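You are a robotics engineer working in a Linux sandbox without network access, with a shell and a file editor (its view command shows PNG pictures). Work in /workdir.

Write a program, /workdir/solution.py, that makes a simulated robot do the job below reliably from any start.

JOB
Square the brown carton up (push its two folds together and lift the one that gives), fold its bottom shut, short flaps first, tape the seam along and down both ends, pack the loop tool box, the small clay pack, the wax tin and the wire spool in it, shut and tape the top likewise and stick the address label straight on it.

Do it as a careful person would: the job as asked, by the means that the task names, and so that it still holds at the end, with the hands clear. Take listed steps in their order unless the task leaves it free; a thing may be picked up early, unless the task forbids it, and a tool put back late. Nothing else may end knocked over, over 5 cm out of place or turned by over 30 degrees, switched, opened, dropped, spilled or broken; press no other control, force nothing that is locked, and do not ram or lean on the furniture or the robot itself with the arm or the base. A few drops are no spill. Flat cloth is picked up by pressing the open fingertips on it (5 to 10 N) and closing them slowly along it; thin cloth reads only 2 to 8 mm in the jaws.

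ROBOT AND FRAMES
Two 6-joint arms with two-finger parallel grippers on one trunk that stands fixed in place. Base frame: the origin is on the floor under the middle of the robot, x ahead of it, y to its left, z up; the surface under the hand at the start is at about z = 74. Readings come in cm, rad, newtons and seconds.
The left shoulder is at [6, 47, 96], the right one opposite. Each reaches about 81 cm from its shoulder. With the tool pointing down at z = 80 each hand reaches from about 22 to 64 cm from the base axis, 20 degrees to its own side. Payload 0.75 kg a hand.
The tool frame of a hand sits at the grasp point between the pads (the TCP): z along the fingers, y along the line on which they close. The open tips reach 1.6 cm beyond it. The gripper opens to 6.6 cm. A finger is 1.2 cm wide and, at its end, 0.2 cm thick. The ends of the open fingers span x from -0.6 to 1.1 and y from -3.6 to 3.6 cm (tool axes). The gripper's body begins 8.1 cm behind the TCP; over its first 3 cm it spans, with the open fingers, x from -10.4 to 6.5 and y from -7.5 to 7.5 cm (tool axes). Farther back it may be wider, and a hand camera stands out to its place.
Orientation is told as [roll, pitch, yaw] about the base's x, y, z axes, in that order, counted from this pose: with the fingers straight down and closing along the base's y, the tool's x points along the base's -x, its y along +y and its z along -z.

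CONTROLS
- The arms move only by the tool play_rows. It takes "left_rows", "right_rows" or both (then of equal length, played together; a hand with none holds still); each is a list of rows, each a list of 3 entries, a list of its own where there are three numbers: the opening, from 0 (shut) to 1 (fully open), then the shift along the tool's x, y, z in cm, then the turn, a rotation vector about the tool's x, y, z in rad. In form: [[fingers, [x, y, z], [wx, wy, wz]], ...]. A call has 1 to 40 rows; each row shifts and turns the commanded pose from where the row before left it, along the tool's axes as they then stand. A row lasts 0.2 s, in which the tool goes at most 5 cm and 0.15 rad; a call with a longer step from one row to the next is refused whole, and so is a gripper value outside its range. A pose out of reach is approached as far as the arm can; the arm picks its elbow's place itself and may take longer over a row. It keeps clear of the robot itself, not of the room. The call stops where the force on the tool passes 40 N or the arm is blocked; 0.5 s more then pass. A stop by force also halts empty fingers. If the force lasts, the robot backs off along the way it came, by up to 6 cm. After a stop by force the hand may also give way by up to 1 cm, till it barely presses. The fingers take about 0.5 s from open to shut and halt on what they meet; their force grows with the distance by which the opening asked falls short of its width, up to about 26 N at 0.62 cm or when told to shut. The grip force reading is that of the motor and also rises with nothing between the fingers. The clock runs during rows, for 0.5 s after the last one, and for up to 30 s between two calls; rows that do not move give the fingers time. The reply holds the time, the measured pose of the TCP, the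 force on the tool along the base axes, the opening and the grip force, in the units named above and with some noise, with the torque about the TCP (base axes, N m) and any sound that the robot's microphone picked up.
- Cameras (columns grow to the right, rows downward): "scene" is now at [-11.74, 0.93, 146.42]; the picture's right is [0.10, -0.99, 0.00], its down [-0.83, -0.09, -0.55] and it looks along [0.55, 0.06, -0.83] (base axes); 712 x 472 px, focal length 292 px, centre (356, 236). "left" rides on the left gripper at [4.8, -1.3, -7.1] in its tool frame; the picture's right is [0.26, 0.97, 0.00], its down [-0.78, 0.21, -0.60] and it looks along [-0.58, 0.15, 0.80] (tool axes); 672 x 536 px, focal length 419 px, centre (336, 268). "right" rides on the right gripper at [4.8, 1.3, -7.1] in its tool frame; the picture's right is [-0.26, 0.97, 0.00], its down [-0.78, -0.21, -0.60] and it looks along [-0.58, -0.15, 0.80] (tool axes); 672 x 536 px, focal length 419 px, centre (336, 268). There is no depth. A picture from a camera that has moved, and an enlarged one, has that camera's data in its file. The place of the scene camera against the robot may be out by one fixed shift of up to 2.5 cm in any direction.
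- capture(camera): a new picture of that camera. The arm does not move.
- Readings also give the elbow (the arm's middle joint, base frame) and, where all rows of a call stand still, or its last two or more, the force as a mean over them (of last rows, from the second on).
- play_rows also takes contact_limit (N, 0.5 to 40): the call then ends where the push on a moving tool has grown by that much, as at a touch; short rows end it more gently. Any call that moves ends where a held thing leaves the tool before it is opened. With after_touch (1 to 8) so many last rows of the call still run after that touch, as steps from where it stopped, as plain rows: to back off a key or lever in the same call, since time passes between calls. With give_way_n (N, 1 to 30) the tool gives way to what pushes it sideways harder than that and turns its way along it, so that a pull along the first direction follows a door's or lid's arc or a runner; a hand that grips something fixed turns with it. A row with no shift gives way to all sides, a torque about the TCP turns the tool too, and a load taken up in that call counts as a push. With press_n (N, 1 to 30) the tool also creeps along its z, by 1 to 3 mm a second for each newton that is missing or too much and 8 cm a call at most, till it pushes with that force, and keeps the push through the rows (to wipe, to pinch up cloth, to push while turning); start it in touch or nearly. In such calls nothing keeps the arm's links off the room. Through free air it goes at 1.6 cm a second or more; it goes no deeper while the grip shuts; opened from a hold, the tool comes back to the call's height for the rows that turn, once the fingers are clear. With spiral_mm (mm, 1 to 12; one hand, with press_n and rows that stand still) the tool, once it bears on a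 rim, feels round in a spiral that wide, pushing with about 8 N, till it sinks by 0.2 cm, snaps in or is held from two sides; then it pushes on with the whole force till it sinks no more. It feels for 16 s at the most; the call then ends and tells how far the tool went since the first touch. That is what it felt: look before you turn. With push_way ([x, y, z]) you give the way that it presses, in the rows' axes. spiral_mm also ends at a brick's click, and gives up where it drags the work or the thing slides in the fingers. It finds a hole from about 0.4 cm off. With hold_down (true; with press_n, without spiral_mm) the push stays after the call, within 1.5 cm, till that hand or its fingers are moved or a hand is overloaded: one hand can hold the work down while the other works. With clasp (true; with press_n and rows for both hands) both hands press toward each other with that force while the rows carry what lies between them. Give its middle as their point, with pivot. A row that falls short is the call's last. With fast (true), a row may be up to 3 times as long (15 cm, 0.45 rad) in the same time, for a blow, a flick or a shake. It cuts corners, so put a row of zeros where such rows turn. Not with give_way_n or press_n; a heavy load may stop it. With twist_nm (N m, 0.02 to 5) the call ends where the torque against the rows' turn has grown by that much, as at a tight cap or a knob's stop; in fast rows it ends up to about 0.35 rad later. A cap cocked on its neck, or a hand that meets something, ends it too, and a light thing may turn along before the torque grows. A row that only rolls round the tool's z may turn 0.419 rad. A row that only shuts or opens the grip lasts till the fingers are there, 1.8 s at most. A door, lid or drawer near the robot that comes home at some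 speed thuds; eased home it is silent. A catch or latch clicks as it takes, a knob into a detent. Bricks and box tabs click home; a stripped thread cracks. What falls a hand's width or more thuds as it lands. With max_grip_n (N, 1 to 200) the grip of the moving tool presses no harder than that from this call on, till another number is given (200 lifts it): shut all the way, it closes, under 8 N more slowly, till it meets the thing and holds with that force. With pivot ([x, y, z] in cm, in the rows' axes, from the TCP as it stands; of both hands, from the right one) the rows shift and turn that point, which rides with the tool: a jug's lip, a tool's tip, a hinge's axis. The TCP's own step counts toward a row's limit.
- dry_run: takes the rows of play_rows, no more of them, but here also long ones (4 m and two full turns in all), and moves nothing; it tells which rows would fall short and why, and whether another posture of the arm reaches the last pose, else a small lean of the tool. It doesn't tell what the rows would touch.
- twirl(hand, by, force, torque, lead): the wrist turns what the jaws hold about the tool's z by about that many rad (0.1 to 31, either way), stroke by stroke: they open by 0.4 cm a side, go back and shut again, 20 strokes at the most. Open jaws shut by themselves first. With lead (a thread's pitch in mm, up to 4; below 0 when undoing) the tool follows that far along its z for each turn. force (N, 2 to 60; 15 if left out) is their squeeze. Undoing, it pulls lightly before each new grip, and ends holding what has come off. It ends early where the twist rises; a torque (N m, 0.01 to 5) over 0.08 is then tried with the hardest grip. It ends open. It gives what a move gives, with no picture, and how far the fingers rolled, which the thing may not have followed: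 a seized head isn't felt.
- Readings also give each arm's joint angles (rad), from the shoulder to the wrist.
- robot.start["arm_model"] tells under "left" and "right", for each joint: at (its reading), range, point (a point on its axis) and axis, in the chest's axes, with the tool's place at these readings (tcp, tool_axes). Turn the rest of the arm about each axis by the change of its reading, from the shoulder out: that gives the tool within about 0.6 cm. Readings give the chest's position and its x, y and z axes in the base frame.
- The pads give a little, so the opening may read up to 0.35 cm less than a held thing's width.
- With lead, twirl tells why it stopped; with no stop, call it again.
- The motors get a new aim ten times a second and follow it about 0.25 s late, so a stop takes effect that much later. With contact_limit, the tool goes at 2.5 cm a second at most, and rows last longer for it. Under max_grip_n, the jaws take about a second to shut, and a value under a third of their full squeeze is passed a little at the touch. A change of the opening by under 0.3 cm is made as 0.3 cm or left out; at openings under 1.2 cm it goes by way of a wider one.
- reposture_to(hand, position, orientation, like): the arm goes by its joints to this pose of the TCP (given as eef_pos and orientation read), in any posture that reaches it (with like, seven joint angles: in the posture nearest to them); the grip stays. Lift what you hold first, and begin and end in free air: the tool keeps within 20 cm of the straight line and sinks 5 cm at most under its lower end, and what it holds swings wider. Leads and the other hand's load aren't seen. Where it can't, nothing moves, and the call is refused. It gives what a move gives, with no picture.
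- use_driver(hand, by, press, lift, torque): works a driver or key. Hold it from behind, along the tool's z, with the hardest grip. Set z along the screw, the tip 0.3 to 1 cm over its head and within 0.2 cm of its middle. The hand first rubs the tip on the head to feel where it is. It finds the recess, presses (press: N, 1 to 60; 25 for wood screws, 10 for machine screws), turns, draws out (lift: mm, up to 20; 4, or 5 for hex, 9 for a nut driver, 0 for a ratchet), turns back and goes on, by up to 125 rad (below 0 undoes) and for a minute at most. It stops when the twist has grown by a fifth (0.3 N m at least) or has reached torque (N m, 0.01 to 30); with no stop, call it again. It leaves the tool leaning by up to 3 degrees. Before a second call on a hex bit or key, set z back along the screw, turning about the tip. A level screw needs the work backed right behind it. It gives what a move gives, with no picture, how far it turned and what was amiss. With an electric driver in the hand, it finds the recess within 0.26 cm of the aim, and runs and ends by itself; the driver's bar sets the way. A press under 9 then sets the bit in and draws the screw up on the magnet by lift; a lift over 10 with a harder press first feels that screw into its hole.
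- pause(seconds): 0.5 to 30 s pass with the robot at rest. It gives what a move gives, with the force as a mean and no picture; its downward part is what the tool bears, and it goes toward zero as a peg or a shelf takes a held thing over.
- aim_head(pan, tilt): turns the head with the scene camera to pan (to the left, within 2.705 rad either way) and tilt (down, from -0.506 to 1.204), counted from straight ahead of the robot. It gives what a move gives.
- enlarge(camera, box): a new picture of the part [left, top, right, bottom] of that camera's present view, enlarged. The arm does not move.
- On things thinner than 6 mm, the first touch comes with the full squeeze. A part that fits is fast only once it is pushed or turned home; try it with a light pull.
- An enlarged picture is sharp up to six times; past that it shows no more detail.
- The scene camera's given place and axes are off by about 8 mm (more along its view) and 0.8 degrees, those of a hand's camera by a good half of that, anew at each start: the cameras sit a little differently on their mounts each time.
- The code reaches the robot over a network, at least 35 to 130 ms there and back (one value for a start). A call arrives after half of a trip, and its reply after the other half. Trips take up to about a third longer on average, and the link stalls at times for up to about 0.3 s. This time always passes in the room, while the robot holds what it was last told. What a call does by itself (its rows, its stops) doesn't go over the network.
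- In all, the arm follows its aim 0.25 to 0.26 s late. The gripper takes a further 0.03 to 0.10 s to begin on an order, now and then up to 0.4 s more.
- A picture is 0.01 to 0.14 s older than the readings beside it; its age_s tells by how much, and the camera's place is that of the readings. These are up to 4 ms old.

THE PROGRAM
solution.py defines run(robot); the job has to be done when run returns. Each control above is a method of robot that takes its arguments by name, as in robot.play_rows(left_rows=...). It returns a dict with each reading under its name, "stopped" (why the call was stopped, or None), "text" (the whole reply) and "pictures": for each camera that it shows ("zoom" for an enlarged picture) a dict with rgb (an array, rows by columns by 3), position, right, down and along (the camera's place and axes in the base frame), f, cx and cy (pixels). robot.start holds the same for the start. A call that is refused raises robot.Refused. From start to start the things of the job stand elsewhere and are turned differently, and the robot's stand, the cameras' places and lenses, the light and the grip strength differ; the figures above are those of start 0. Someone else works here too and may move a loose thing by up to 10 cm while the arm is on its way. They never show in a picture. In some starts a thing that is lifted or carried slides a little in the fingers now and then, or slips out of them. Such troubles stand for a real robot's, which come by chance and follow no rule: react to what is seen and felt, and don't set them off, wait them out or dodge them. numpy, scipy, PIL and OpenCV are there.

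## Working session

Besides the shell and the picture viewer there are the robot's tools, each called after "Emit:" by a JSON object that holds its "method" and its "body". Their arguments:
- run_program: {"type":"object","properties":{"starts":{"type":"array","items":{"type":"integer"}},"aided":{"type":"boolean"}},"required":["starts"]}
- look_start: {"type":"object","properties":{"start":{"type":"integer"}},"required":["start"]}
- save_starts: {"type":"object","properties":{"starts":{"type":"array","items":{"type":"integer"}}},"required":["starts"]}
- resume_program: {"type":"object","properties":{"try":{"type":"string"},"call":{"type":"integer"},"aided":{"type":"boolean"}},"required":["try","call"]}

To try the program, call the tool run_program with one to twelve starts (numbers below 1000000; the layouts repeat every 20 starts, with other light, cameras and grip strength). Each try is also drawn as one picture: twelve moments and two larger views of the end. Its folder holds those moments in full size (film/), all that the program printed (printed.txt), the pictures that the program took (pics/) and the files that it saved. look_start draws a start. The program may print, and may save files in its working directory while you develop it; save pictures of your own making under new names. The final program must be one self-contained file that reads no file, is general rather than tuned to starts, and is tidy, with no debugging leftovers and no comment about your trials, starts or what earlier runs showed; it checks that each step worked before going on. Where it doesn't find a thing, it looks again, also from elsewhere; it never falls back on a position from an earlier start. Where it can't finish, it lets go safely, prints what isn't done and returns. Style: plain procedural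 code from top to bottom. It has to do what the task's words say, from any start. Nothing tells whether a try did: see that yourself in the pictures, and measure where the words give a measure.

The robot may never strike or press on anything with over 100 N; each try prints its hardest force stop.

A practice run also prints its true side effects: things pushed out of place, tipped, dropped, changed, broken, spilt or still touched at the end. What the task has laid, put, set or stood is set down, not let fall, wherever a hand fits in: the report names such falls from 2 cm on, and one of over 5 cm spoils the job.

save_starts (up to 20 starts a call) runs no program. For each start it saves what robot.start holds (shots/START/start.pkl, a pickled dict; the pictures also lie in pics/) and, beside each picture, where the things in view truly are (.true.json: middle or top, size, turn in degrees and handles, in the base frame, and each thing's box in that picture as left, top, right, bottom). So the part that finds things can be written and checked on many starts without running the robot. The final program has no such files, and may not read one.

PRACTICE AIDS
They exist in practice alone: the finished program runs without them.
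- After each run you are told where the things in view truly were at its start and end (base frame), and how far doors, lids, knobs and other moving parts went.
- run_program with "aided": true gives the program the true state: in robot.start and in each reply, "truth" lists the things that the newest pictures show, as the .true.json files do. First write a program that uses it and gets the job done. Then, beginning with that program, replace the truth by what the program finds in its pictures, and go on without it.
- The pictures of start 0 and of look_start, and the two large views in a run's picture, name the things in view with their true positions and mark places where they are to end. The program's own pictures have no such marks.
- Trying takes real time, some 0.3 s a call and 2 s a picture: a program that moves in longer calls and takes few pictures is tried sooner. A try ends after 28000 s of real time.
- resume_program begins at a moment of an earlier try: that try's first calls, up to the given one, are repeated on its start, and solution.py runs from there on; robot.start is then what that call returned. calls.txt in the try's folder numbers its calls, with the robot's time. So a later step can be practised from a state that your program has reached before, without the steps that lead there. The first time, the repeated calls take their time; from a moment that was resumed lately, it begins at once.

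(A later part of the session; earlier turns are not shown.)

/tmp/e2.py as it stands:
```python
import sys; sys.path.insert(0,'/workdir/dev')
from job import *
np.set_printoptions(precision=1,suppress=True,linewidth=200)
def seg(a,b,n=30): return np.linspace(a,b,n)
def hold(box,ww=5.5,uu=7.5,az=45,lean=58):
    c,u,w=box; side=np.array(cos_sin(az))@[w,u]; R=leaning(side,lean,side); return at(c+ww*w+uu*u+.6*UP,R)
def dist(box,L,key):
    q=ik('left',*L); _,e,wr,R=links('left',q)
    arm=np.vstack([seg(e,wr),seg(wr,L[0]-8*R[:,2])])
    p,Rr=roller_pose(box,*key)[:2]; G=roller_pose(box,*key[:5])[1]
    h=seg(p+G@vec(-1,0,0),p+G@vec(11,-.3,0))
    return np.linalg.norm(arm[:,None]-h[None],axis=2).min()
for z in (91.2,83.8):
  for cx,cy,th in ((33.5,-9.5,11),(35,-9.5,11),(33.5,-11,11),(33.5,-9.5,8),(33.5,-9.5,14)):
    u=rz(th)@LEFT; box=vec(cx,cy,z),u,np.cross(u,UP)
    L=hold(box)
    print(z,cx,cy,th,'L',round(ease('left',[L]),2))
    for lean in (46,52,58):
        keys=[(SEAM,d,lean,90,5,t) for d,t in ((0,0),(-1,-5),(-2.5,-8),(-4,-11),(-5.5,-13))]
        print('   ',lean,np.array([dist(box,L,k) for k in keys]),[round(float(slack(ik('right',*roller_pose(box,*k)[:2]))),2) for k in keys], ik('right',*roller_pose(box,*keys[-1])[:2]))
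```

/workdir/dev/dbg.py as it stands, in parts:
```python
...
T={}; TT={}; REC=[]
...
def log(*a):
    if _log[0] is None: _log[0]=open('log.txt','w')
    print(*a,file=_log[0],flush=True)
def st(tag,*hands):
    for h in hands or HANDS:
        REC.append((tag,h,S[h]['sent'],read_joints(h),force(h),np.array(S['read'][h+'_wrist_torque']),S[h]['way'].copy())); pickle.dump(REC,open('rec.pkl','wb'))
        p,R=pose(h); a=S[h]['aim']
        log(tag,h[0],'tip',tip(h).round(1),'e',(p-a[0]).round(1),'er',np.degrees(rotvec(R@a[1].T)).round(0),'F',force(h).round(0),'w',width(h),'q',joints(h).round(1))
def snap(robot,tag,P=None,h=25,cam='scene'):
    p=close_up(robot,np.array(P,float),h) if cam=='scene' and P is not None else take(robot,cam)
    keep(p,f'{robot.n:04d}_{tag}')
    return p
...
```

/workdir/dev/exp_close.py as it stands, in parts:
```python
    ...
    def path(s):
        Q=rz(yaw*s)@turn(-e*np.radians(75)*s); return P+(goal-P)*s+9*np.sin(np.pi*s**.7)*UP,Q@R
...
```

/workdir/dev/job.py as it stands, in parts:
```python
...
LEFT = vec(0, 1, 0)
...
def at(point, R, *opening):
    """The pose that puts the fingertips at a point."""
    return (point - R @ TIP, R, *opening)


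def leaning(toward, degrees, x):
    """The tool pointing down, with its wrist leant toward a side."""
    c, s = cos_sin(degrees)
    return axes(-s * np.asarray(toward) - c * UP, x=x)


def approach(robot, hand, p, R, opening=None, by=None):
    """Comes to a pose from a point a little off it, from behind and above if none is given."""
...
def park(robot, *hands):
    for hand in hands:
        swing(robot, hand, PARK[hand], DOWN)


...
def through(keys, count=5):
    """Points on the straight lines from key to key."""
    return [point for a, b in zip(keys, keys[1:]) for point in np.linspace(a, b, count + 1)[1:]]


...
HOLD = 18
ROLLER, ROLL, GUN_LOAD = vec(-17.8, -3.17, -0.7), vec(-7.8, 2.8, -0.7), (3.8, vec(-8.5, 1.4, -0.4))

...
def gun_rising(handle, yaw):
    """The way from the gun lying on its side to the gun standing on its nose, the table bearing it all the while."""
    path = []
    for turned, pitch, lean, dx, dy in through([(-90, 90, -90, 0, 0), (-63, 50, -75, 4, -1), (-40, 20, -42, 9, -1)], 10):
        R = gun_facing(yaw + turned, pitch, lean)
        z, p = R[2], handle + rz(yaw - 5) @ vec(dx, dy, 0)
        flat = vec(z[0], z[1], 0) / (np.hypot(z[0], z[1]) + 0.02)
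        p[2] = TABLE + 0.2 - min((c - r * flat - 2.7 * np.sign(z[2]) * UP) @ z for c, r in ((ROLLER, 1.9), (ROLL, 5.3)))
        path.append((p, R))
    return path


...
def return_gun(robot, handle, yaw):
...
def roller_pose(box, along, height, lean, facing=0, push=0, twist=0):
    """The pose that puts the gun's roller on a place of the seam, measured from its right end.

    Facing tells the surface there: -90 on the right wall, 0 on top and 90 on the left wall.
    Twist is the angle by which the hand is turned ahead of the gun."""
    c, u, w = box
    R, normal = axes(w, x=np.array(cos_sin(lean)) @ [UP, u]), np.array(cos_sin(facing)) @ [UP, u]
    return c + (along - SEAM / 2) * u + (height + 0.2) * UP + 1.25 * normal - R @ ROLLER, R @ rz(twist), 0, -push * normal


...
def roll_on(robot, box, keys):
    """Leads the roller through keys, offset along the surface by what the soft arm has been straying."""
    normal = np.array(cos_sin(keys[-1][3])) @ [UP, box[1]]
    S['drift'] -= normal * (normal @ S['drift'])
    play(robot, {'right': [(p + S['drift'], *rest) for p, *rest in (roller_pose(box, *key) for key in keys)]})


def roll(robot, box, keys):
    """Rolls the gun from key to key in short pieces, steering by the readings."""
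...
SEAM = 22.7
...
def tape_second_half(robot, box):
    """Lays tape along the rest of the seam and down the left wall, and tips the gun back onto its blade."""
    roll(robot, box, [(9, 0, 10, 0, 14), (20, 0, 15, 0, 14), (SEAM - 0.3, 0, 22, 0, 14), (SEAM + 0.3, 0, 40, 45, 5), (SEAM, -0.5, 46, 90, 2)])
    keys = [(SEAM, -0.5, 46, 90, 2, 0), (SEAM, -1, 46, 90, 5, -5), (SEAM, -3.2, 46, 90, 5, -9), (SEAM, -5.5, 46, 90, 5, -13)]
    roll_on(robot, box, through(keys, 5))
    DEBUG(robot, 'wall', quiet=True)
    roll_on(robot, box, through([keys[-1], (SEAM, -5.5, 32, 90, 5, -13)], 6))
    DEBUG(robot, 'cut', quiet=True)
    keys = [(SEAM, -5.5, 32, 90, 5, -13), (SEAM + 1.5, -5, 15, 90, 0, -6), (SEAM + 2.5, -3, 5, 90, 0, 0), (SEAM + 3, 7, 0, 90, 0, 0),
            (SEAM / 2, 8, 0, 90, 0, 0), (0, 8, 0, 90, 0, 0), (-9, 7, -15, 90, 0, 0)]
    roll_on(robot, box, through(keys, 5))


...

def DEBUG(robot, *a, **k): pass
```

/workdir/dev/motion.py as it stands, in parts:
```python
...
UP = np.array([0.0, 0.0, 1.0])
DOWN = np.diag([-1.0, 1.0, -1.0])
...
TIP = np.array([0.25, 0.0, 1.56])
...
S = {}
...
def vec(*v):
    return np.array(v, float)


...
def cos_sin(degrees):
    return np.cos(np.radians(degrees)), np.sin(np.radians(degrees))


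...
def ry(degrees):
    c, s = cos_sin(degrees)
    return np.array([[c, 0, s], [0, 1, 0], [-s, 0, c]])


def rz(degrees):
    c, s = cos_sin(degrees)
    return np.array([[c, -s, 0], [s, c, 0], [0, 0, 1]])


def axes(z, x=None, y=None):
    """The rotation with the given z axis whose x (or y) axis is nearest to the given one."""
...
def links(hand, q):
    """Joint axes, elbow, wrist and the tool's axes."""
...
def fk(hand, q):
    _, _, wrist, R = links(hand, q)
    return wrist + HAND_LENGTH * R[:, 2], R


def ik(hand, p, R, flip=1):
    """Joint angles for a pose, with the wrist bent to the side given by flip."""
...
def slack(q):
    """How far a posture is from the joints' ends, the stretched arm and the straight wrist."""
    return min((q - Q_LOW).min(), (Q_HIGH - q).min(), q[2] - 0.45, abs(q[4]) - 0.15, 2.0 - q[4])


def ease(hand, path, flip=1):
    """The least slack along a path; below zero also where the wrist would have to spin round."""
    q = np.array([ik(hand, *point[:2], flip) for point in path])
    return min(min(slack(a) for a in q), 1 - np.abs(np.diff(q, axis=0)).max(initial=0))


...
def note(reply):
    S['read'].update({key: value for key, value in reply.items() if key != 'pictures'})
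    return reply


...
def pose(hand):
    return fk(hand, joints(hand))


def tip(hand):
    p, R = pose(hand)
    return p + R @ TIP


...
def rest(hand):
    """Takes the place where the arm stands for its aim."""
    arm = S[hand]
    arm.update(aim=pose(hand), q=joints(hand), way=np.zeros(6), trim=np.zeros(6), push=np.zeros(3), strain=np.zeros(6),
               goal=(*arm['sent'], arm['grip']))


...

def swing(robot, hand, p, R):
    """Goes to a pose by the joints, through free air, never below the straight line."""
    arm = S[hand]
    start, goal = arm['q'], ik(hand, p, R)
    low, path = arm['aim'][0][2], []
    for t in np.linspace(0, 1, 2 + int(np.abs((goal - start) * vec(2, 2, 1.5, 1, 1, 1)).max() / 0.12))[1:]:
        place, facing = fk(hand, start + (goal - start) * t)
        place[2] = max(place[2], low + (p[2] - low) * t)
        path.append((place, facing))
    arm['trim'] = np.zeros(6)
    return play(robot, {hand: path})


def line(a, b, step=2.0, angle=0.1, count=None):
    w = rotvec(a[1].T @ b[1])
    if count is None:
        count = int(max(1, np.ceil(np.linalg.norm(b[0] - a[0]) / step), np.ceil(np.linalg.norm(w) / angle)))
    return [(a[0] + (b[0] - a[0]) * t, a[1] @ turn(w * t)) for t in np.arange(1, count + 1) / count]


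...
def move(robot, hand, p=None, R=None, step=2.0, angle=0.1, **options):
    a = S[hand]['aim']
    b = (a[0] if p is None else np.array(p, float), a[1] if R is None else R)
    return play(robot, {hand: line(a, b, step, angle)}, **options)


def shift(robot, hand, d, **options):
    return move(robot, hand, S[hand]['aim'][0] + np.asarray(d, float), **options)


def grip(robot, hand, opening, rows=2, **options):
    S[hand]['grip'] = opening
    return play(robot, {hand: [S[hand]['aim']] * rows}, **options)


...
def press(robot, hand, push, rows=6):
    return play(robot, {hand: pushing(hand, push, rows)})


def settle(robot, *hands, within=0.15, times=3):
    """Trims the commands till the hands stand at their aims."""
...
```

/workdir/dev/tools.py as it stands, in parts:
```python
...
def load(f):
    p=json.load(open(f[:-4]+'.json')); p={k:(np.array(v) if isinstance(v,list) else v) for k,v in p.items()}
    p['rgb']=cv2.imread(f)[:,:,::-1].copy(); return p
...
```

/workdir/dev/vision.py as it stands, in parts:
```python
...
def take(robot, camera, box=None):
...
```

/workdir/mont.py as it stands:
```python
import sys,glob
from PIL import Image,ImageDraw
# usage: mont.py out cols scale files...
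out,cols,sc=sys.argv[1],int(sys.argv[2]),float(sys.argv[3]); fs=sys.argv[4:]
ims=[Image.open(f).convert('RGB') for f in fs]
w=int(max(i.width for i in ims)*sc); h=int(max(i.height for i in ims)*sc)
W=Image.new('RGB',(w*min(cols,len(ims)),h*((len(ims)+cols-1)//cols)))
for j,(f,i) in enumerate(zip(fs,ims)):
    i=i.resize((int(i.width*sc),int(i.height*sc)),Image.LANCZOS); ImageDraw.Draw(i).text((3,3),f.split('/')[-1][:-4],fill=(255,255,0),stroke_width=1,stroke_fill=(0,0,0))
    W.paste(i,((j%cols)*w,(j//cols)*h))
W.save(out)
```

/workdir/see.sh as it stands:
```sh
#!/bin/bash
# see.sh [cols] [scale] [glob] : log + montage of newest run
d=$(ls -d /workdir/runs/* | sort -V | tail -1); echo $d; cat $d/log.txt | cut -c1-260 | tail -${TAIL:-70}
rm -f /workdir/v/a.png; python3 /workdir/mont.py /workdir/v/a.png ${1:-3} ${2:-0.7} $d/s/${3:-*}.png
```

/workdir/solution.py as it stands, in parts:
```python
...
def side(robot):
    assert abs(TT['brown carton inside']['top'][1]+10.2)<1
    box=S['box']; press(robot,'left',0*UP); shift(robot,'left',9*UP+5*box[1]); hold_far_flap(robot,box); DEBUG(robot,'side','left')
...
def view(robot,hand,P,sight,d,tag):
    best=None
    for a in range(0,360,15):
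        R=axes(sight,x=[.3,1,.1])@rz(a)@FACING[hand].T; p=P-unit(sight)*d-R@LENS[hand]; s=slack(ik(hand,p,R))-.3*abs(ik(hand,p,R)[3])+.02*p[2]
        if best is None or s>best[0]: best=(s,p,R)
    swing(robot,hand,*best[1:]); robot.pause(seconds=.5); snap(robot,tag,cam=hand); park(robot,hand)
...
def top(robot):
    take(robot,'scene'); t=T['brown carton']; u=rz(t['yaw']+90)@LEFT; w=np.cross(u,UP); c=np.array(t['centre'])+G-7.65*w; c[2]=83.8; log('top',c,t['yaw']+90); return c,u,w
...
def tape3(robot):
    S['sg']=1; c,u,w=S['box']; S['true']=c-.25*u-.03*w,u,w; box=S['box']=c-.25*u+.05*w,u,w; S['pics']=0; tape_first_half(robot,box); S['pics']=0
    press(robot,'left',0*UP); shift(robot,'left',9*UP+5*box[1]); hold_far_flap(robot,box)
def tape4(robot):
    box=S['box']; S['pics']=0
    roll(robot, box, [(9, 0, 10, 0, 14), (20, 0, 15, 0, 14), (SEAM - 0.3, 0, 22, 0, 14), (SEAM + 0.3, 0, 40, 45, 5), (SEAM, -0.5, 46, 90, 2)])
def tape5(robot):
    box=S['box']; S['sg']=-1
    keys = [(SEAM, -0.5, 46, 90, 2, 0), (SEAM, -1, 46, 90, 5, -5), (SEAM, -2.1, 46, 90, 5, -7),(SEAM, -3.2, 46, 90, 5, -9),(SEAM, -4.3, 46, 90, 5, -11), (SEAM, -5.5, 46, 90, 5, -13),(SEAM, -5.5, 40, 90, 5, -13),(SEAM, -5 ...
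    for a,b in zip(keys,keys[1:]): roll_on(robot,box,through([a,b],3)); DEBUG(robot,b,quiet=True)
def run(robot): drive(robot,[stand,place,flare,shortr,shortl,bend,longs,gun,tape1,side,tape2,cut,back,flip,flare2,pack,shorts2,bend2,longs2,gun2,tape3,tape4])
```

```bash
cd /workdir; python3 - <<'E'
s=open('dev/job.py').read()
s=s.replace("ROLLER, ROLL, GUN_LOAD = vec(-17.8, -3.17, -0.7), vec(-7.8, 2.8, -0.7), (3.8, vec(-8.5, 1.4, -0.4))",
"ROLLER, ROLL, GUN_LOAD = vec(-17.8, -3.17, 0.8), vec(-7.8, 2.8, -0.7), (3.8, vec(-8.5, 1.4, -0.4))")
s=s.replace("R, normal = axes(w, x=np.array(cos_sin(lean)) @ [UP, u]), np.array","R, normal = axes(w, x=np.array(cos_sin(lean)) @ [UP, u]) @ ry(-4), np.array")
s=s.replace("for c, r in ((ROLLER, 1.9), (ROLL, 5.3)))","for c, r in ((ROLLER - 1.5 * UP, 1.9), (ROLL, 5.3)))")
a=s.index("    roll(robot, box, [(9, 0, 10, 0, 14), (20"); b=s.index("            (SEAM / 2, 8")
s=s[:a]+'''    roll(robot, box, [(9, 0, 10, 0, 14), (20, 0, 15, 0, 14), (SEAM - 0.3, 0, 22, 0, 14), (SEAM + 0.3, 0, 42, 45, 5), (SEAM, -0.5, 50, 90, 2)])
    keys = [(SEAM, -0.5, 50, 90, 2, 0), (SEAM, -1, 51, 90, 5, -5), (SEAM, -3, 52, 90, 5, -9), (SEAM, -5.2, 52, 90, 5, -13)]
    roll_on(robot, box, through(keys, 5))
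    DEBUG(robot, 'wall', quiet=True)
    roll_on(robot, box, through([keys[-1], (SEAM, -5.2, 34, 90, 5, -13)], 6))
    DEBUG(robot, 'cut', quiet=True)
    keys = [(SEAM, -5.2, 34, 90, 5, -13), (SEAM + 1.5, -5, 15, 90, 0, -6), (SEAM + 2.5, -3, 5, 90, 0, 0), (SEAM + 3, 7, 0, 90, 0, 0),
'''+s[b:]
open('dev/job.py','w').write(s)
s=open('solution.py').read()
s=s.replace("box=S['box']=c-.25*u+.05*w,u,w","box=S['box']=S['true']")
a=s.index("def tape4"); b=s.index("def run(")
s=s[:a]+'''def tape4(robot):
    box=S['box']; tape_second_half(robot,box); S['pics']=1; DEBUG(robot,'cut'); S['pics']=0
    press(robot,'left',0*UP); shift(robot,'left',8*UP+box[2]); park(robot,'left')
    return_gun(robot,vec(40.8,-45.15,76.3),5); park(robot,'right'); c,u,w=top(robot); log(TT['red tape gun'])
    view(robot,'left',c+11*u-2*UP,-u-.8*UP+.2*w,28,'lend')
'''+s[b:]
open('solution.py','w').write(s)
E
cat > /tmp/e3.py <<'E'
import sys; sys.path.insert(0,'/workdir/dev')
from job import *
exec(open('/tmp/e2.py').read().split('for z in')[0])
first=through([(-2,-5.5,-32,-90,0,0),(0,-4.2,-32,-90,6,7),(0,3,-32,-90,3,15),(0,1.5,-32,0,0,0),(1.5,0,-15,0,14,0),(4,0,5,0,14,0),(20,0,15,0,14,0)],6)
last=through([(SEAM,0,22,0,14,0),(SEAM,-.5,50,90,2,0),(SEAM,-1,51,90,5,-5),(SEAM,-3,52,90,5,-9),(SEAM,-5.2,52,90,5,-13)],6)
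for z in (91.2,83.8):
  for cx in (33.5,35):
   for cy in (-9.5,-11,-12.5):
    out=[]
    for th in (9,12,15):
     u=rz(th)@LEFT; w=np.cross(u,UP); box=vec(cx,cy,z),u,w
     L=hold(box); P=[roller_pose(box,*k) for k in first]
     low=min(min(links('right',ik('right',*p[:2]))[2][2],99) for p in P)
     out.append(np.round([ease('right',P),ease('right',[roller_pose(box,*k) for k in last]),min(ease('left',[L]),ease('left',[at(box[0]+6*u+h*UP,leaning(u,45,-u)) for h in (.6,3,7)])),min(dist(box,L,k) for k in last),low],2).tolist())
    print(z,cx,cy,*out)
E
python3 /tmp/e3.py
```

```text
91.2 33.5 -9.5 [0.28, -0.13, 0.29, 3.84, 99.0] [0.16, 0.16, 0.24, 5.09, 99.0] [0.01, 0.24, 0.19, 6.38, 99.0]
91.2 33.5 -11 [0.23, 0.17, 0.3, 4.19, 99.0] [0.06, 0.25, 0.25, 5.46, 99.0] [-5.26, 0.31, 0.2, 6.72, 99.0]
91.2 33.5 -12.5 [0.11, 0.26, 0.3, 4.54, 99.0] [-0.06, 0.32, 0.26, 5.83, 99.0] [-5.26, 0.38, 0.22, 7.1, 99.0]
91.2 35 -9.5 [0.28, -0.25, 0.32, 3.38, 99.0] [0.12, 0.15, 0.27, 4.64, 99.0] [-0.03, 0.24, 0.22, 5.89, 99.0]
91.2 35 -11 [0.17, 0.16, 0.32, 3.74, 99.0] [0.02, 0.24, 0.27, 5.01, 99.0] [-5.26, 0.31, 0.23, 6.29, 99.0]
91.2 35 -12.5 [0.06, 0.25, 0.29, 4.18, 99.0] [-5.26, 0.32, 0.28, 5.38, 99.0] [-5.26, 0.37, 0.24, 6.67, 99.0]
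83.8 33.5 -9.5 [0.26, -0.08, 0.18, 4.68, 93.32] [0.12, 0.04, 0.12, 6.14, 93.32] [-0.01, 0.12, 0.07, 7.57, 93.32]
83.8 33.5 -11 [0.18, 0.05, 0.18, 4.78, 93.32] [0.03, 0.12, 0.12, 6.19, 93.32] [-5.26, 0.19, 0.07, 7.61, 93.32]
83.8 33.5 -12.5 [0.07, 0.13, 0.18, 4.94, 93.32] [-0.06, 0.19, 0.12, 6.33, 93.32] [-5.26, 0.24, 0.07, 7.72, 93.32]
83.8 35 -9.5 [0.22, -0.1, 0.21, 3.97, 93.32] [0.09, 0.03, 0.15, 5.43, 93.32] [-0.04, 0.11, 0.09, 6.87, 93.32]
83.8 35 -11 [0.13, 0.04, 0.21, 4.17, 93.32] [0.0, 0.12, 0.15, 5.56, 93.32] [-5.26, 0.18, 0.09, 6.97, 93.32]
83.8 35 -12.5 [0.04, 0.13, 0.18, 4.41, 93.32] [-5.26, 0.19, 0.15, 5.76, 93.32] [-5.27, 0.24, 0.1, 7.14, 93.32]
```

Emit:
{"method": "resume_program", "body": {"try": "082_start6", "call": 583, "aided": true}}

```text
start 6: the program ran to its end; ended at 1075 s after 67 calls; force stops 0; side effects: none; picture: runs/086_start6/film.png
truly, at the start (base frame, cm): brown carton middle [43.0, -10.7, 74.2], turned -80.0 degrees; loop tool box middle [42.2, 18.3, 75.2], turned 100.0 degrees; brown carton inside top [38.9, -11.4, 81.8], turned -80.0 degrees; small clay pack middle [31.9, 14.1, 75.6], turned -54.0 degrees; wax tin middle [39.5, 36.2, 75.3], turned -137.0 degrees; wire spool middle [30.4, 30.6, 75.7], turned 36.0 degrees; address label middle [55.0, 20.1, 81.5], turned -83.0 degrees; brown carton left bottom flap middle [34.3, -8.7, 74.8], turned to 0.0 degrees (shut 90.0, open 0.0); lid middle [41.0, 47.5, 84.6], turned -90.0 degrees; brown carton front bottom flap middle [34.5, -12.2, 74.2], turned to 0.0 degrees (shut 90.0, open 0.0); brown carton left wall middle [42.4, -7.2, 74.8], turned to 2.0 degrees (shut 90.0, open 0.0); brown carton left top flap middle [50.5, -5.8, 74.8], turned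 to 0.0 degrees (shut 90.0, open 0.0); brown carton front top flap middle [51.5, -9.2, 74.2], turned to 0.0 degrees (shut 90.0, open 0.0); shellac tub middle [41.0, 47.5, 79.4], turned -90.0 degrees; brown carton back bottom flap middle [37.1, -27.0, 75.1], turned to 0.0 degrees (shut 90.0, open 0.0); brown carton back wall middle [45.6, -25.5, 75.1], turned to 178.0 degrees (shut 90.0, open 0.0)
truly, at the end (base frame, cm): brown carton middle [40.4, -10.1, 79.0], turned -79.0 degrees; wax tin middle [39.9, 36.2, 75.3], turned -137.0 degrees; wire spool middle [29.2, 21.9, 75.7], turned 37.0 degrees; address label middle [55.0, 20.1, 81.5], turned -83.0 degrees; lid middle [41.0, 47.5, 84.6], turned -90.0 degrees; lid middle [41.0, -67.0, 84.6], turned -90.0 degrees; shellac tub middle [41.0, 47.5, 79.4], turned -90.0 degrees; clay slip tub middle [41.0, -67.0, 79.4], turned -90.0 degrees; red tape gun middle [45.0, -43.1, 76.9], turned 7.0 degrees
truly, parts that move: brown carton left bottom flap turns from 90 (shut) to 0 (open) degrees: 0 at the start, 0 to 0 on the way, 0 at the end; brown carton front bottom flap turns from 90 (shut) to 0 (open) degrees: 0 at the start, 0 to 0 on the way, 0 at the end; brown carton left wall turns from 90 (shut) to 0 (open) degrees: 2 at the start, 2 to 87.7 on the way, 87.7 at the end; brown carton left top flap turns from 90 (shut) to 0 (open) degrees: 0 at the start, 0 to 99.2 on the way, 99.2 at the end; brown carton front top flap turns from 90 (shut) to 0 (open) degrees: 0 at the start, 0 to 90.6 on the way, 90.6 at the end; brown carton back bottom flap turns from 90 (shut) to 0 (open) degrees: 0 at the start, 0 to 0 on the way, 0 at the end; brown carton back wall turns from 90 (shut) to 0 (open) degrees: 178 at the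 start, 92.3 to 178 on the way, 92.3 at the end; brown carton back top flap turns from 90 (shut) to 0 (open) degrees: 90.5 at the start, 90.4 to 90.5 on the way, 90.4 at the end
```

```bash
cd /workdir; TAIL=90 ./see.sh 4 0.75 | sed 's/  */ /g' | cut -c1-130 | grep -v "File\|\^\|Trace\|bw="
```

```text
/workdir/runs/086_start6
[ -1. -4.5 -32. -90. 0. ] at [-2.2 0. -4.3] true [-1.9 -0.7 -4.2] lean -33 pry 0 0 tl 1.7 w:C,H,p [-0.2 0.2 0.4] er [ 0. 0.4 -0.3]
[ -0.3 -4.5 -32. -90. 0. ] at [-1.6 0.3 -4.2] true [-1.3 -0.2 -4.1] lean -33 pry 0 0 tl 2.3 w:C,H,p [0. 0.2 0.5] er [-0.6 0.4 -0.5
 [590] TEXT ['heard: rip, rip']
wall at [ 2.3 -0.4 6.6] true [ 3. -0.1 6.1] lean -48 pry 0 0 tl 4.8 w:C,H,p [-0.3 -0.4 0.1] er [-0.3 1. 0.6]
[ 1.5 1.5 -20. 0. 0. ] at [ 1.4 -0. 3.3] true [1.6 0.3 2.5] lean -20 pry 1 0 tl 4.6 w:C,H,p [-0.1 -0.3 0.2] er [-0.7 0.6 -0.1]
 [594] TEXT ['heard: rip']
[ 1.5 0. -15. 0. 14. ] at [1.3 0.1 1.8] true [2.2 0. 1.4] lean -17 pry -2 0 tl 3.8 w:C,H,p [-0.1 -0.1 0.3] er [-0.6 0.3 -0.4]
 [596] TEXT ['heard: rip']
[ 2.8 0. -5. 0. 14. ] at [ 2.6 -0.1 1.8] true [ 3.5 -0.4 1.3] lean -7 pry -2 0 tl 2.9 w:C,H,p [-0.3 -0.2 0.1] er [-0.5 0.4 -0.5]
 [598] TEXT ['heard: rip']
[ 4. 0. 5. 0. 14.] at [3.9 0.1 2. ] true [ 4.8 -0.3 1.3] lean 3 pry -2 0 tl 2.6 w:C,H,p [-0.2 0. 0.3] er [-0.6 0.1 -0.7]
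 [600] TEXT ['heard: rip']
[ 6.5 0. 7.5 0. 14. ] at [6.4 0.3 2. ] true [ 7.1 -0.1 1.3] lean 6 pry -2 0 tl 2.3 w:C,H,p [0. 0.2 0.5] er [-1. -0.2 -0.7]
 [602] TEXT ['heard: rip']
[ 9. 0. 10. 0. 14.] at [ 8.9 -0. 1.9] true [ 9.2 -0.4 1.2] lean 10 pry -1 0 tl 2.5 w:C,H,p [-0.3 -0.2 0.1] er [-1. -0.4 -0.7]
== done tape3 call 612 t 1010.1
 [613] TEXT ['heard: rip']
[11.2 0. 11. 0. 14. ] at [11.2 -0.1 2. ] true [11.5 -0.4 1.3] lean 11 pry -1 0 tl 2.5 w:C,H,p [-0.3 -0.2 0.1] er [-0.8 -0.2 -0.6]
 [615] TEXT ['heard: rip']
[13.4 0. 12. 0. 14. ] at [13.4 0. 2.1] true [13.5 -0.3 1.3] lean 12 pry 0 0 tl 2.3 w:C,H,p [-0.1 0. 0.2] er [-0.8 -0.1 -0.5]
 [617] TEXT ['heard: rip']
[15.6 0. 13. 0. 14. ] at [15.6 -0.1 2. ] true [15.9 -0.6 1.3] lean 13 pry -1 0 tl 1.8 w:C,H,p [-0.2 0.1 0.1] er [-0.6 -0.4 -0.5]
 [619] TEXT ['heard: rip']
[17.8 0. 14. 0. 14. ] at [17.9 0.1 2. ] true [18.1 -0.4 1.3] lean 14 pry -1 0 tl 1.8 w:C,H,p [-0. 0.3 0.4] er [-0.5 -0.2 -0.6]
 [621] TEXT ['heard: rip']
[20. 0. 15. 0. 14.] at [19.9 0. 1.9] true [20.1 -0.4 1.3] lean 15 pry 0 0 tl 2.1 w:C,H,p [-0.1 0.2 0.3] er [-0.6 -0.6 -0.5]
 [623] TEXT ['heard: rip']
[22.4 0. 22. 0. 14. ] at [22.4 0. 1.9] true [22.3 -0.4 1.2] lean 23 pry 0 0 tl 1.9 w:C,H,p [-0. 0.3 0.3] er [-0.4 -0.6 -0.5]
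[22.7 0. 32. 22.5 9.5] at [22.9 0.1 1.8] true [22.5 -0.4 1.2] lean 34 pry 0 0 tl 1.7 w:C,H,p [0.1 0.4 0.4] er [-0.6 -1.4 -0.4]
[23. 0. 42. 45. 5.] at [24.3 -0.1 0.6] true [24.2 -0.5 -0.1] lean 41 pry -1 0 tl 1.6 w:C,H,p [0.1 0.6 0.5] er [-0. -0.2 -0.8]
[22.7 -0.5 50. 90. 2. ] at [24. 0. -0.] true [24.4 -0.6 -1. ] lean 47 pry -2 0 tl 1.5 w:C,H,p [-0.2 0.2 0.3] er [-1. 0.7 -0.2]
 [631] TEXT ['heard: rip, rip, snap, rip']
wall at [20.1 -0. 0.2] true [24.2 -0.6 -6.1] lean 49 pry -13 9 tl 1.2 w:C,H,p [-0.1 0.3 0.3] er [-1. 2.7 -0.1]
 [633] TEXT ['heard: rip']
cut at [17.1 0.2 -0.4] true [23.8 -0.3 -6.6] lean 33 pry -16 13 tl 1.5 w:C,H,p [0.1 0.5 0.5] er [-0.7 -1.7 -0.1]
 [635] TEXT ['heard: snap']
top [ 33.89 -11.26 83.8 ] 11.0
{'name': 'red tape gun', 'centre': [45.0, -43.1, 76.9], 'size': [30.7, 12.5, 5.8], 'yaw': 7.0, 'tilt': 0, 'foot_top_z': [74.0, 79.
== done tape4 call 650 t 1075.1
```

View /workdir/v/a.png

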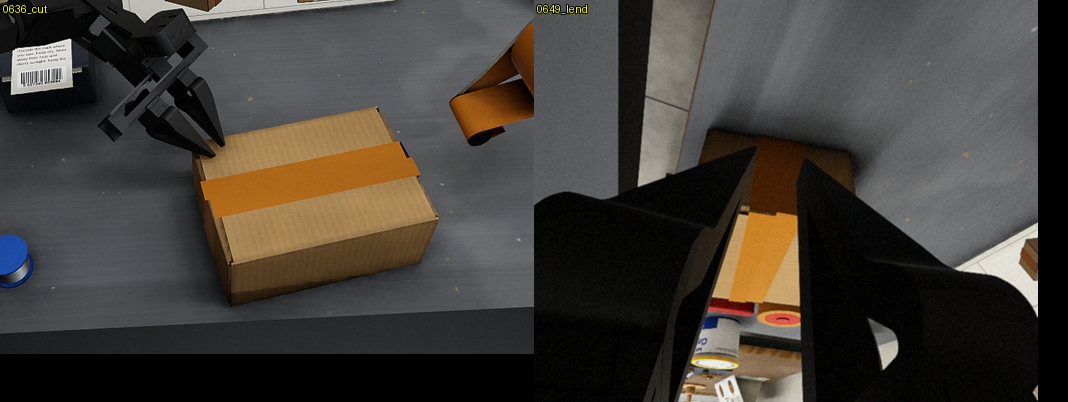

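```bash
cd /workdir
python3 - <<'E'
s=open('dev/job.py').read()
s=s.replace("(SEAM, -5.2, 34, 90, 5, -13)], 6))","(SEAM + 0.3, -5.2, 32, 90, 2, -11)], 6))").replace("keys = [(SEAM, -5.2, 34, 90, 5, -13), ","keys = [(SEAM + 0.3, -5.2, 32, 90, 2, -11), ")
open('dev/job.py','w').write(s)
s=open('solution.py').read()
a=s.index("def run(")
s=s[:a]+'''def lookl(robot):
    take(robot,'scene'); log(TT['address label']); log(TT['label feeder']); L=np.array(TT['address label']['centre'])+G
    snap(robot,'feeder',L,9); snap(robot,'leaf',vec(79,-9.5,87),14)
    S['left']['grip']=1
    for k,(sight,d) in enumerate((((.3,-1,-.35),24),((1,-.3,-.6),22),((.2,-.1,-1),26))): view(robot,'left',L-vec(4,.5,1),vec(*sight),d,f'f{k}')
'''+s[a:].replace("tape4]","tape4,lookl]")
open('solution.py','w').write(s)
E
echo "086_start6 tape4" > resume.txt
```

```text
(no output)
```

Emit:
{"method": "resume_program", "body": {"try": "086_start6", "call": 650, "aided": true}}

```text
start 6: the program ran to its end; ended at 1107 s after 15 calls; force stops 0; side effects: none; picture: runs/087_start6/film.png
truly, at the start (base frame, cm): brown carton middle [43.0, -10.7, 74.2], turned -80.0 degrees; loop tool box middle [42.2, 18.3, 75.2], turned 100.0 degrees; brown carton inside top [38.9, -11.4, 81.8], turned -80.0 degrees; small clay pack middle [31.9, 14.1, 75.6], turned -54.0 degrees; wax tin middle [39.5, 36.2, 75.3], turned -137.0 degrees; wire spool middle [30.4, 30.6, 75.7], turned 36.0 degrees; address label middle [55.0, 20.1, 81.5], turned -83.0 degrees; brown carton left bottom flap middle [34.3, -8.7, 74.8], turned to 0.0 degrees (shut 90.0, open 0.0); lid middle [41.0, 47.5, 84.6], turned -90.0 degrees; brown carton front bottom flap middle [34.5, -12.2, 74.2], turned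 to 0.0 degrees (shut 90.0, open 0.0); brown carton left wall middle [42.4, -7.2, 74.8], turned to 2.0 degrees (shut 90.0, open 0.0); brown carton left top flap middle [50.5, -5.8, 74.8], turned to 0.0 degrees (shut 90.0, open 0.0); brown carton front top flap middle [51.5, -9.2, 74.2], turned to 0.0 degrees (shut 90.0, open 0.0); shellac tub middle [41.0, 47.5, 79.4], turned -90.0 degrees; brown carton back bottom flap middle [37.1, -27.0, 75.1], turned to 0.0 degrees (shut 90.0, open 0.0); brown carton back wall middle [45.6, -25.5, 75.1], turned to 178.0 degrees (shut 90.0, open 0.0)
truly, at the end (base frame, cm): wax tin middle [39.9, 36.2, 75.3], turned -137.0 degrees; wire spool middle [29.2, 21.9, 75.7], turned 37.0 degrees; address label middle [55.0, 20.1, 81.5], turned -83.0 degrees; lid middle [41.0, 47.5, 84.6], turned -90.0 degrees; lid middle [41.0, -67.0, 84.6], turned -90.0 degrees; shellac tub middle [41.0, 47.5, 79.4], turned -90.0 degrees; clay slip tub middle [41.0, -67.0, 79.4], turned -90.0 degrees; red tape gun middle [45.0, -43.1, 76.9], turned 7.0 degrees
truly, parts that move: brown carton left bottom flap turns from 90 (shut) to 0 (open) degrees: 0 at the start, 0 to 0 on the way, 0 at the end; brown carton front bottom flap turns from 90 (shut) to 0 (open) degrees: 0 at the start, 0 to 90 on the way, 90 at the end; brown carton left wall turns from 90 (shut) to 0 (open) degrees: 2 at the start, 2 to 87.7 on the way, 87.7 at the end; brown carton left top flap turns from 90 (shut) to 0 (open) degrees: 0 at the start, 0 to 99.2 on the way, 99.2 at the end; brown carton front top flap turns from 90 (shut) to 0 (open) degrees: 0 at the start, 0 to 90.6 on the way, 90.6 at the end; brown carton back bottom flap turns from 90 (shut) to 0 (open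) degrees: 0 at the start, 0 to 90 on the way, 90 at the end; brown carton back wall turns from 90 (shut) to 0 (open) degrees: 178 at the start, 92.3 to 178 on the way, 92.3 at the end; brown carton back top flap turns from 90 (shut) to 0 (open) degrees: 90.5 at the start, 90.4 to 90.5 on the way, 90.4 at the end
```

```bash
cd /workdir; TAIL=90 ./see.sh 3 0.8 | sed 's/  */ /g' | cut -c1-330
```

```text
/workdir/runs/087_start6
{'name': 'address label', 'centre': [55.0, 20.1, 81.5], 'size': [7.6, 11.4, 0.0], 'yaw': -83.0, 'tilt': 0, 'foot_top_z': [81.4, 81.6]}
{'name': 'label feeder', 'centre': [57.6, 20.4, 77.7], 'size': [12.0, 11.8, 7.5], 'yaw': -83.0, 'tilt': 0, 'foot_top_z': [74.0, 81.5]}
== done lookl call 665 t 1107.2
```

View /workdir/v/a.png

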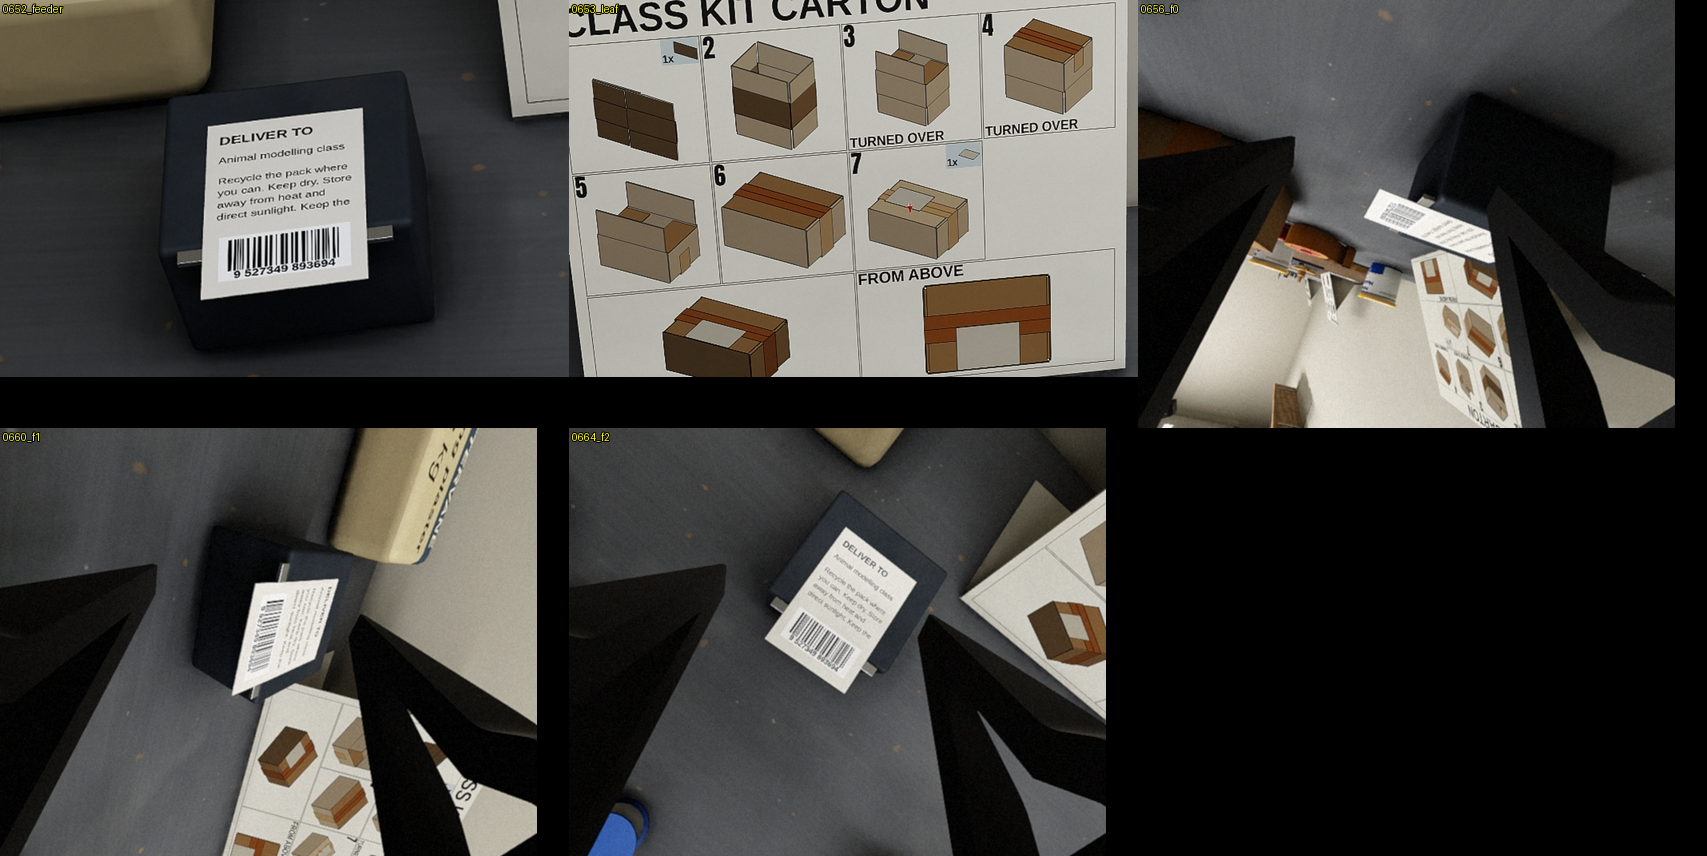

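```bash
cd /workdir; cat dev/layouts.py | head -20; cat > /tmp/e4.py <<'E'
import sys; sys.path.insert(0,'/workdir/dev')
from job import *
import json,glob
np.set_printoptions(precision=1,suppress=True,linewidth=200)
def things(k):
    d={}
    for f in glob.glob(f'/workdir/shots/{k}/pics/*.true.json'): d.update({t['name']:t for t in json.load(open(f))['things']})
    return d
def P(end,d,pitch,s):
    c,sn=cos_sin(pitch); return at(end,axes(c*d-sn*UP,y=s*UP))
u=rz(11)@LEFT; w=np.cross(u,UP)
for s in (1,-1):
  for flip in (1,-1):
    print('lay',s,flip,[(round(float(slack(q)),2),q) for q in [ik('left',*P(vec(33.5,-10.5,84.5)+ww*w+4*u,-u,22,s),flip) for ww in (-3.4,3.4)]])
for k in range(20):
    t=things(k)['address label']; d=rz(t['yaw']+90)@vec(1,0,0); end=np.array(t['centre'])-4*d
    print(k,t['centre'],t['yaw'],[(round(float(slack(q)),2),q[3:]) for s in (1,-1) for flip in (1,-1) for q in [ik('left',*P(end,d,18,s),flip)]])
E
python3 /tmp/e4.py | sed 's/array//g'
```

```text
import json,glob,numpy as np,cv2,pickle
def things(k):
    T={}
    for f in glob.glob(f'/workdir/shots/{k}/pics/*.true.json'):
        d=json.load(open(f))
        for t in (d if isinstance(d,list) else d['things']): T[t['name']]=t
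    return T
if __name__=='__main__':
  tiles=[]; s=3.3
  P=lambda x,y:(int((60-y)*s),int((85-x)*s))
  for k in range(20):
    T=things(k); im=np.full((int(72*s),int(125*s),3),255,np.uint8)
    tub=T.get('shellac tub'); o=np.array(tub['centre'][:2])-[46,52.5] if tub else None
    def rect(c,sz,yaw,col):
        a=np.radians(yaw); e=np.array([np.cos(a),np.sin(a)]); n=np.array([-e[1],e[0]]); c=np.array(c[:2])
        cv2.polylines(im,[np.array([P(*(c+e*i*sz[0]/2+n*j*sz[1]/2)) for i,j in((1,1),(1,-1),(-1,-1),(-1,1))])],True,col,1)
    for n,t in T.items():
        if 'size' in t and 'centre' in t and 'carton' not in n and n!='lid': rect(t['centre'],t['size'],t['yaw'],(0,0,255) if 'feeder' in n else (0,120,0))
    c=T['brown carton inside']; a=np.radians(c['yaw']); e=np.array([np.cos(a),np.sin(a)]); n=np.array([-e[1],e[0]]); O=np.array(c['top'][:2])+4.2*n
    rect(O+7.5*e,(37,24.8),c['yaw'],(0,100,200))
lay 1 1 [(0.44, ([1.1, 0.6, 1.9, 2.6, 0.6, 1.9])), (0.47, ([0.9, 0.7, 1.8, 2.3, 0.6, 2.1]))]
lay 1 -1 [(0.46, ([ 1.1,  0.6,  1.9, -0.5, -0.6, -1.3])), (0.47, ([ 0.9,  0.7,  1.8, -0.8, -0.6, -1.1]))]
lay -1 1 [(0.46, ([ 1. ,  0.6,  1.9,  2.6,  0.6, -1.2])), (0.47, ([ 0.9,  0.7,  1.8,  2.3,  0.6, -1. ]))]
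lay -1 -1 [(0.46, ([ 1. ,  0.6,  1.9, -0.5, -0.6,  1.9])), (0.47, ([ 0.9,  0.7,  1.8, -0.8, -0.6,  2.1]))]
0 [60.9, 23.7, 81.5] -104.0 [(0.26, ([-2.8,  0.9,  1.4])), (0.54, ([ 0.3, -0.9, -1.7])), (0.24, ([-2.8,  0.9, -1.7])), (0.54, ([ 0.3, -0.9,  1.4]))]
1 [59.7, 6.8, 81.5] -80.0 [(0.16, ([-1.5,  1.1,  0.5])), (0.16, ([ 1.6, -1.1, -2.6])), (0.18, ([-1.5,  1.1, -2.6])), (0.18, ([ 1.6, -1.1,  0.6]))]
2 [63.4, 15.1, 81.5] -78.0 [(0.27, ([-1.7,  1. ,  0.7])), (0.27, ([ 1.5, -1. , -2.5])), (0.28, ([-1.7,  1. , -2.4])), (0.28, ([ 1.4, -1. ,  0.7]))]
3 [62.2, 14.0, 81.5] -90.0 [(0.36, ([-2. ,  0.9,  0.9])), (0.36, ([ 1.2, -0.9, -2.2])), (0.37, ([-2. ,  0.9, -2.2])), (0.37, ([ 1.1, -0.9,  0.9]))]
4 [58.5, 19.2, 81.5] -104.0 [(0.44, ([-2.6,  0.9,  1.3])), (0.53, ([ 0.5, -0.9, -1.8])), (0.42, ([-2.6,  0.9, -1.8])), (0.54, ([ 0.5, -0.9,  1.4]))]
5 [54.7, 15.0, 81.5] -67.0 [(0.28, ([-1.4,  1.2,  0.7])), (0.28, ([ 1.7, -1.2, -2.4])), (0.3, ([-1.5,  1.2, -2.4])), (0.3, ([ 1.7, -1.2,  0.7]))]
6 [55.0, 20.1, 81.5] -83.0 [(0.49, ([-1.9,  1. ,  1.1])), (0.49, ([ 1.2, -1. , -2.1])), (0.5, ([-1.9,  1. , -2.1])), (0.5, ([ 1.2, -1. ,  1.1]))]
7 [53.6, 18.5, 81.5] -54.0 [(0.23, ([-1.3,  1.4,  0.7])), (0.23, ([ 1.8, -1.4, -2.5])), (0.25, ([-1.3,  1.4, -2.4])), (0.25, ([ 1.8, -1.4,  0.7]))]
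8 [57.2, 7.3, 81.5] -95.0 [(0.36, ([-1.9,  0.9,  0.9])), (0.36, ([ 1.2, -0.9, -2.3])), (0.36, ([-1.9,  0.9, -2.3])), (0.36, ([ 1.2, -0.9,  0.9]))]
9 [49.4, 16.7, 81.5] -65.0 [(0.36, ([-1.4,  1.3,  0.8])), (0.36, ([ 1.7, -1.3, -2.3])), (0.37, ([-1.4,  1.3, -2.3])), (0.37, ([ 1.7, -1.3,  0.9]))]
10 [56.8, 20.9, 81.5] -91.0 [(0.52, ([-2.2,  1. ,  1.2])), (0.52, ([ 0.9, -1. , -1.9])), (0.53, ([-2.2,  1. , -1.9])), (0.53, ([ 0.9, -1. ,  1.2]))]
11 [64.5, 23.0, 81.5] -105.0 [(0.21, ([-2.8,  0.8,  1.4])), (0.49, ([ 0.3, -0.8, -1.7])), (0.19, ([-2.9,  0.8, -1.7])), (0.49, ([ 0.3, -0.8,  1.4]))]
12 [59.9, 14.1, 81.5] -76.0 [(0.28, ([-1.6,  1.1,  0.7])), (0.28, ([ 1.5, -1.1, -2.4])), (0.3, ([-1.6,  1.1, -2.4])), (0.3, ([ 1.5, -1.1,  0.7]))]
13 [60.5, 21.2, 81.5] -94.0 [(0.5, ([-2.3,  0.9,  1.2])), (0.5, ([ 0.8, -0.9, -1.9])), (0.5, ([-2.4,  0.9, -1.9])), (0.5, ([ 0.8, -0.9,  1.2]))]
14 [58.0, 15.0, 81.5] -90.0 [(0.43, ([-2. ,  0.9,  1. ])), (0.43, ([ 1.1, -0.9, -2.1])), (0.44, ([-2. ,  0.9, -2.1])), (0.44, ([ 1.1, -0.9,  1. ]))]
15 [55.6, 11.7, 81.5] -96.0 [(0.45, ([-2.1,  0.9,  1. ])), (0.45, ([ 1.1, -0.9, -2.1])), (0.46, ([-2.1,  0.9, -2.1])), (0.46, ([ 1.1, -0.9,  1.1]))]
16 [47.0, 12.8, 81.5] -105.0 [(0.58, ([-2.3,  1. ,  1.3])), (0.58, ([ 0.9, -1. , -1.8])), (0.58, ([-2.3,  1. , -1.8])), (0.58, ([ 0.9, -1. ,  1.3]))]
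17 [57.4, 12.9, 81.5] -70.0 [(0.23, ([-1.5,  1.2,  0.6])), (0.23, ([ 1.7, -1.2, -2.5])), (0.25, ([-1.5,  1.2, -2.5])), (0.25, ([ 1.7, -1.2,  0.7]))]
18 [60.3, 8.8, 81.5] -62.0 [(-0.18, ([-1.3,  1.4,  0.2])), (-0.18, ([ 1.9, -1.4, -2.9])), (-0.12, ([-1.3,  1.4, -2.9])), (-0.12, ([ 1.8, -1.4,  0.3]))]
19 [53.5, 15.0, 81.5] -76.0 [(0.38, ([-1.6,  1.1,  0.9])), (0.38, ([ 1.5, -1.1, -2.3])), (0.39, ([-1.6,  1.1, -2.3])), (0.39, ([ 1.5, -1.1,  0.9]))]
```

```bash
cd /workdir; python3 - <<'E'
s=open('dev/motion.py').read()
s=s.replace('''def swing(robot, hand, p, R):
    """Goes to a pose by the joints, through free air, never below the straight line."""
    arm = S[hand]
    start, goal = arm['q'], ik(hand, p, R)
''','''def rebend(robot, hand, p, R, flip):
    """Goes to a pose high in free air, with the wrist bent to the given side."""
    arm, q = S[hand], ik(hand, p, R, flip) - S[hand]['offset']
    arm['sent'] = fk(hand, q)
    note(robot.reposture_to(hand=hand, position=arm['sent'][0].tolist(), like=np.insert(q, 2, 0).tolist(),
                            orientation=Rot.from_matrix(arm['sent'][1] @ DOWN.T).as_euler('xyz').tolist()))
    rest(hand)


def swing(robot, hand, p, R):
    """Goes to a pose by the joints, through free air, never below the straight line."""
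    arm = S[hand]
    start, goal = arm['q'], ik(hand, p, R, np.sign(arm['q'][4]))
''')
open('dev/motion.py','w').write(s)
s=open('dev/job.py').read()
s=s.replace("def DEBUG(",'''LABEL = (11.4, 7.6)


def on_label(point, yaw, pitch, skew=0):
    """The pose with the jaws flat on a point of the label, which runs on toward yaw and down by pitch."""
    return at(point, rz(yaw) @ ry(pitch) @ rz(skew) @ axes([1, 0, 0], y=-UP))


def take_label(robot, middle, yaw):
    d = rz(yaw) @ vec(1, 0, 0)
    point = middle - (LABEL[0] / 2 - 1.5) * d
    rebend(robot, 'left', *on_label(point - 6 * d + 14 * UP, yaw, 14), -1)
    approach(robot, 'left', *on_label(point - 3 * d + 0.5 * UP, yaw, 14), 0.35, 4 * UP - d)
    DEBUG(robot, 'before', 'left')
    move(robot, 'left', *on_label(point, yaw, 14), step=0.5)
    settle(robot, 'left')
    DEBUG(robot, 'at', 'left')
    grip(robot, 'left', 0, 4)
    DEBUG(robot, 'shut', 'left')
    for k in (1, 2, 3):
        move(robot, 'left', point + k * (0.6 * d + 2.2 * UP) - S['left']['aim'][1] @ TIP, step=0.4)
        DEBUG(robot, k, 'left')
    shift(robot, 'left', 5 * UP, step=0.7)
    DEBUG(robot, 'off', 'left')


def DEBUG(''')
open('dev/job.py','w').write(s)
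s=open('solution.py').read()
a=s.index("def lookl("); b=s.index("def run(")
s=s[:a]+'''def LDEBUG(robot,tag,*hands):
    st(tag,*hands); snap(robot,f'{tag}s',tip('left')+pose('left')[1][:,2]*3,9); t=T.get('address label'); log(t and [t[k] for k in ('centre','yaw','tilt','foot_top_z','size')]); snap(robot,f'{tag}h',cam='left')
def label1(robot):
    take(robot,'scene'); t=TT['address label']; job.DEBUG=LDEBUG
    take_label(robot,np.array(t['centre'])+G,t['yaw']+90)
'''+s[b:].replace("lookl]","label1]")
open('solution.py','w').write(s)
E
```

```text
(no output)
```

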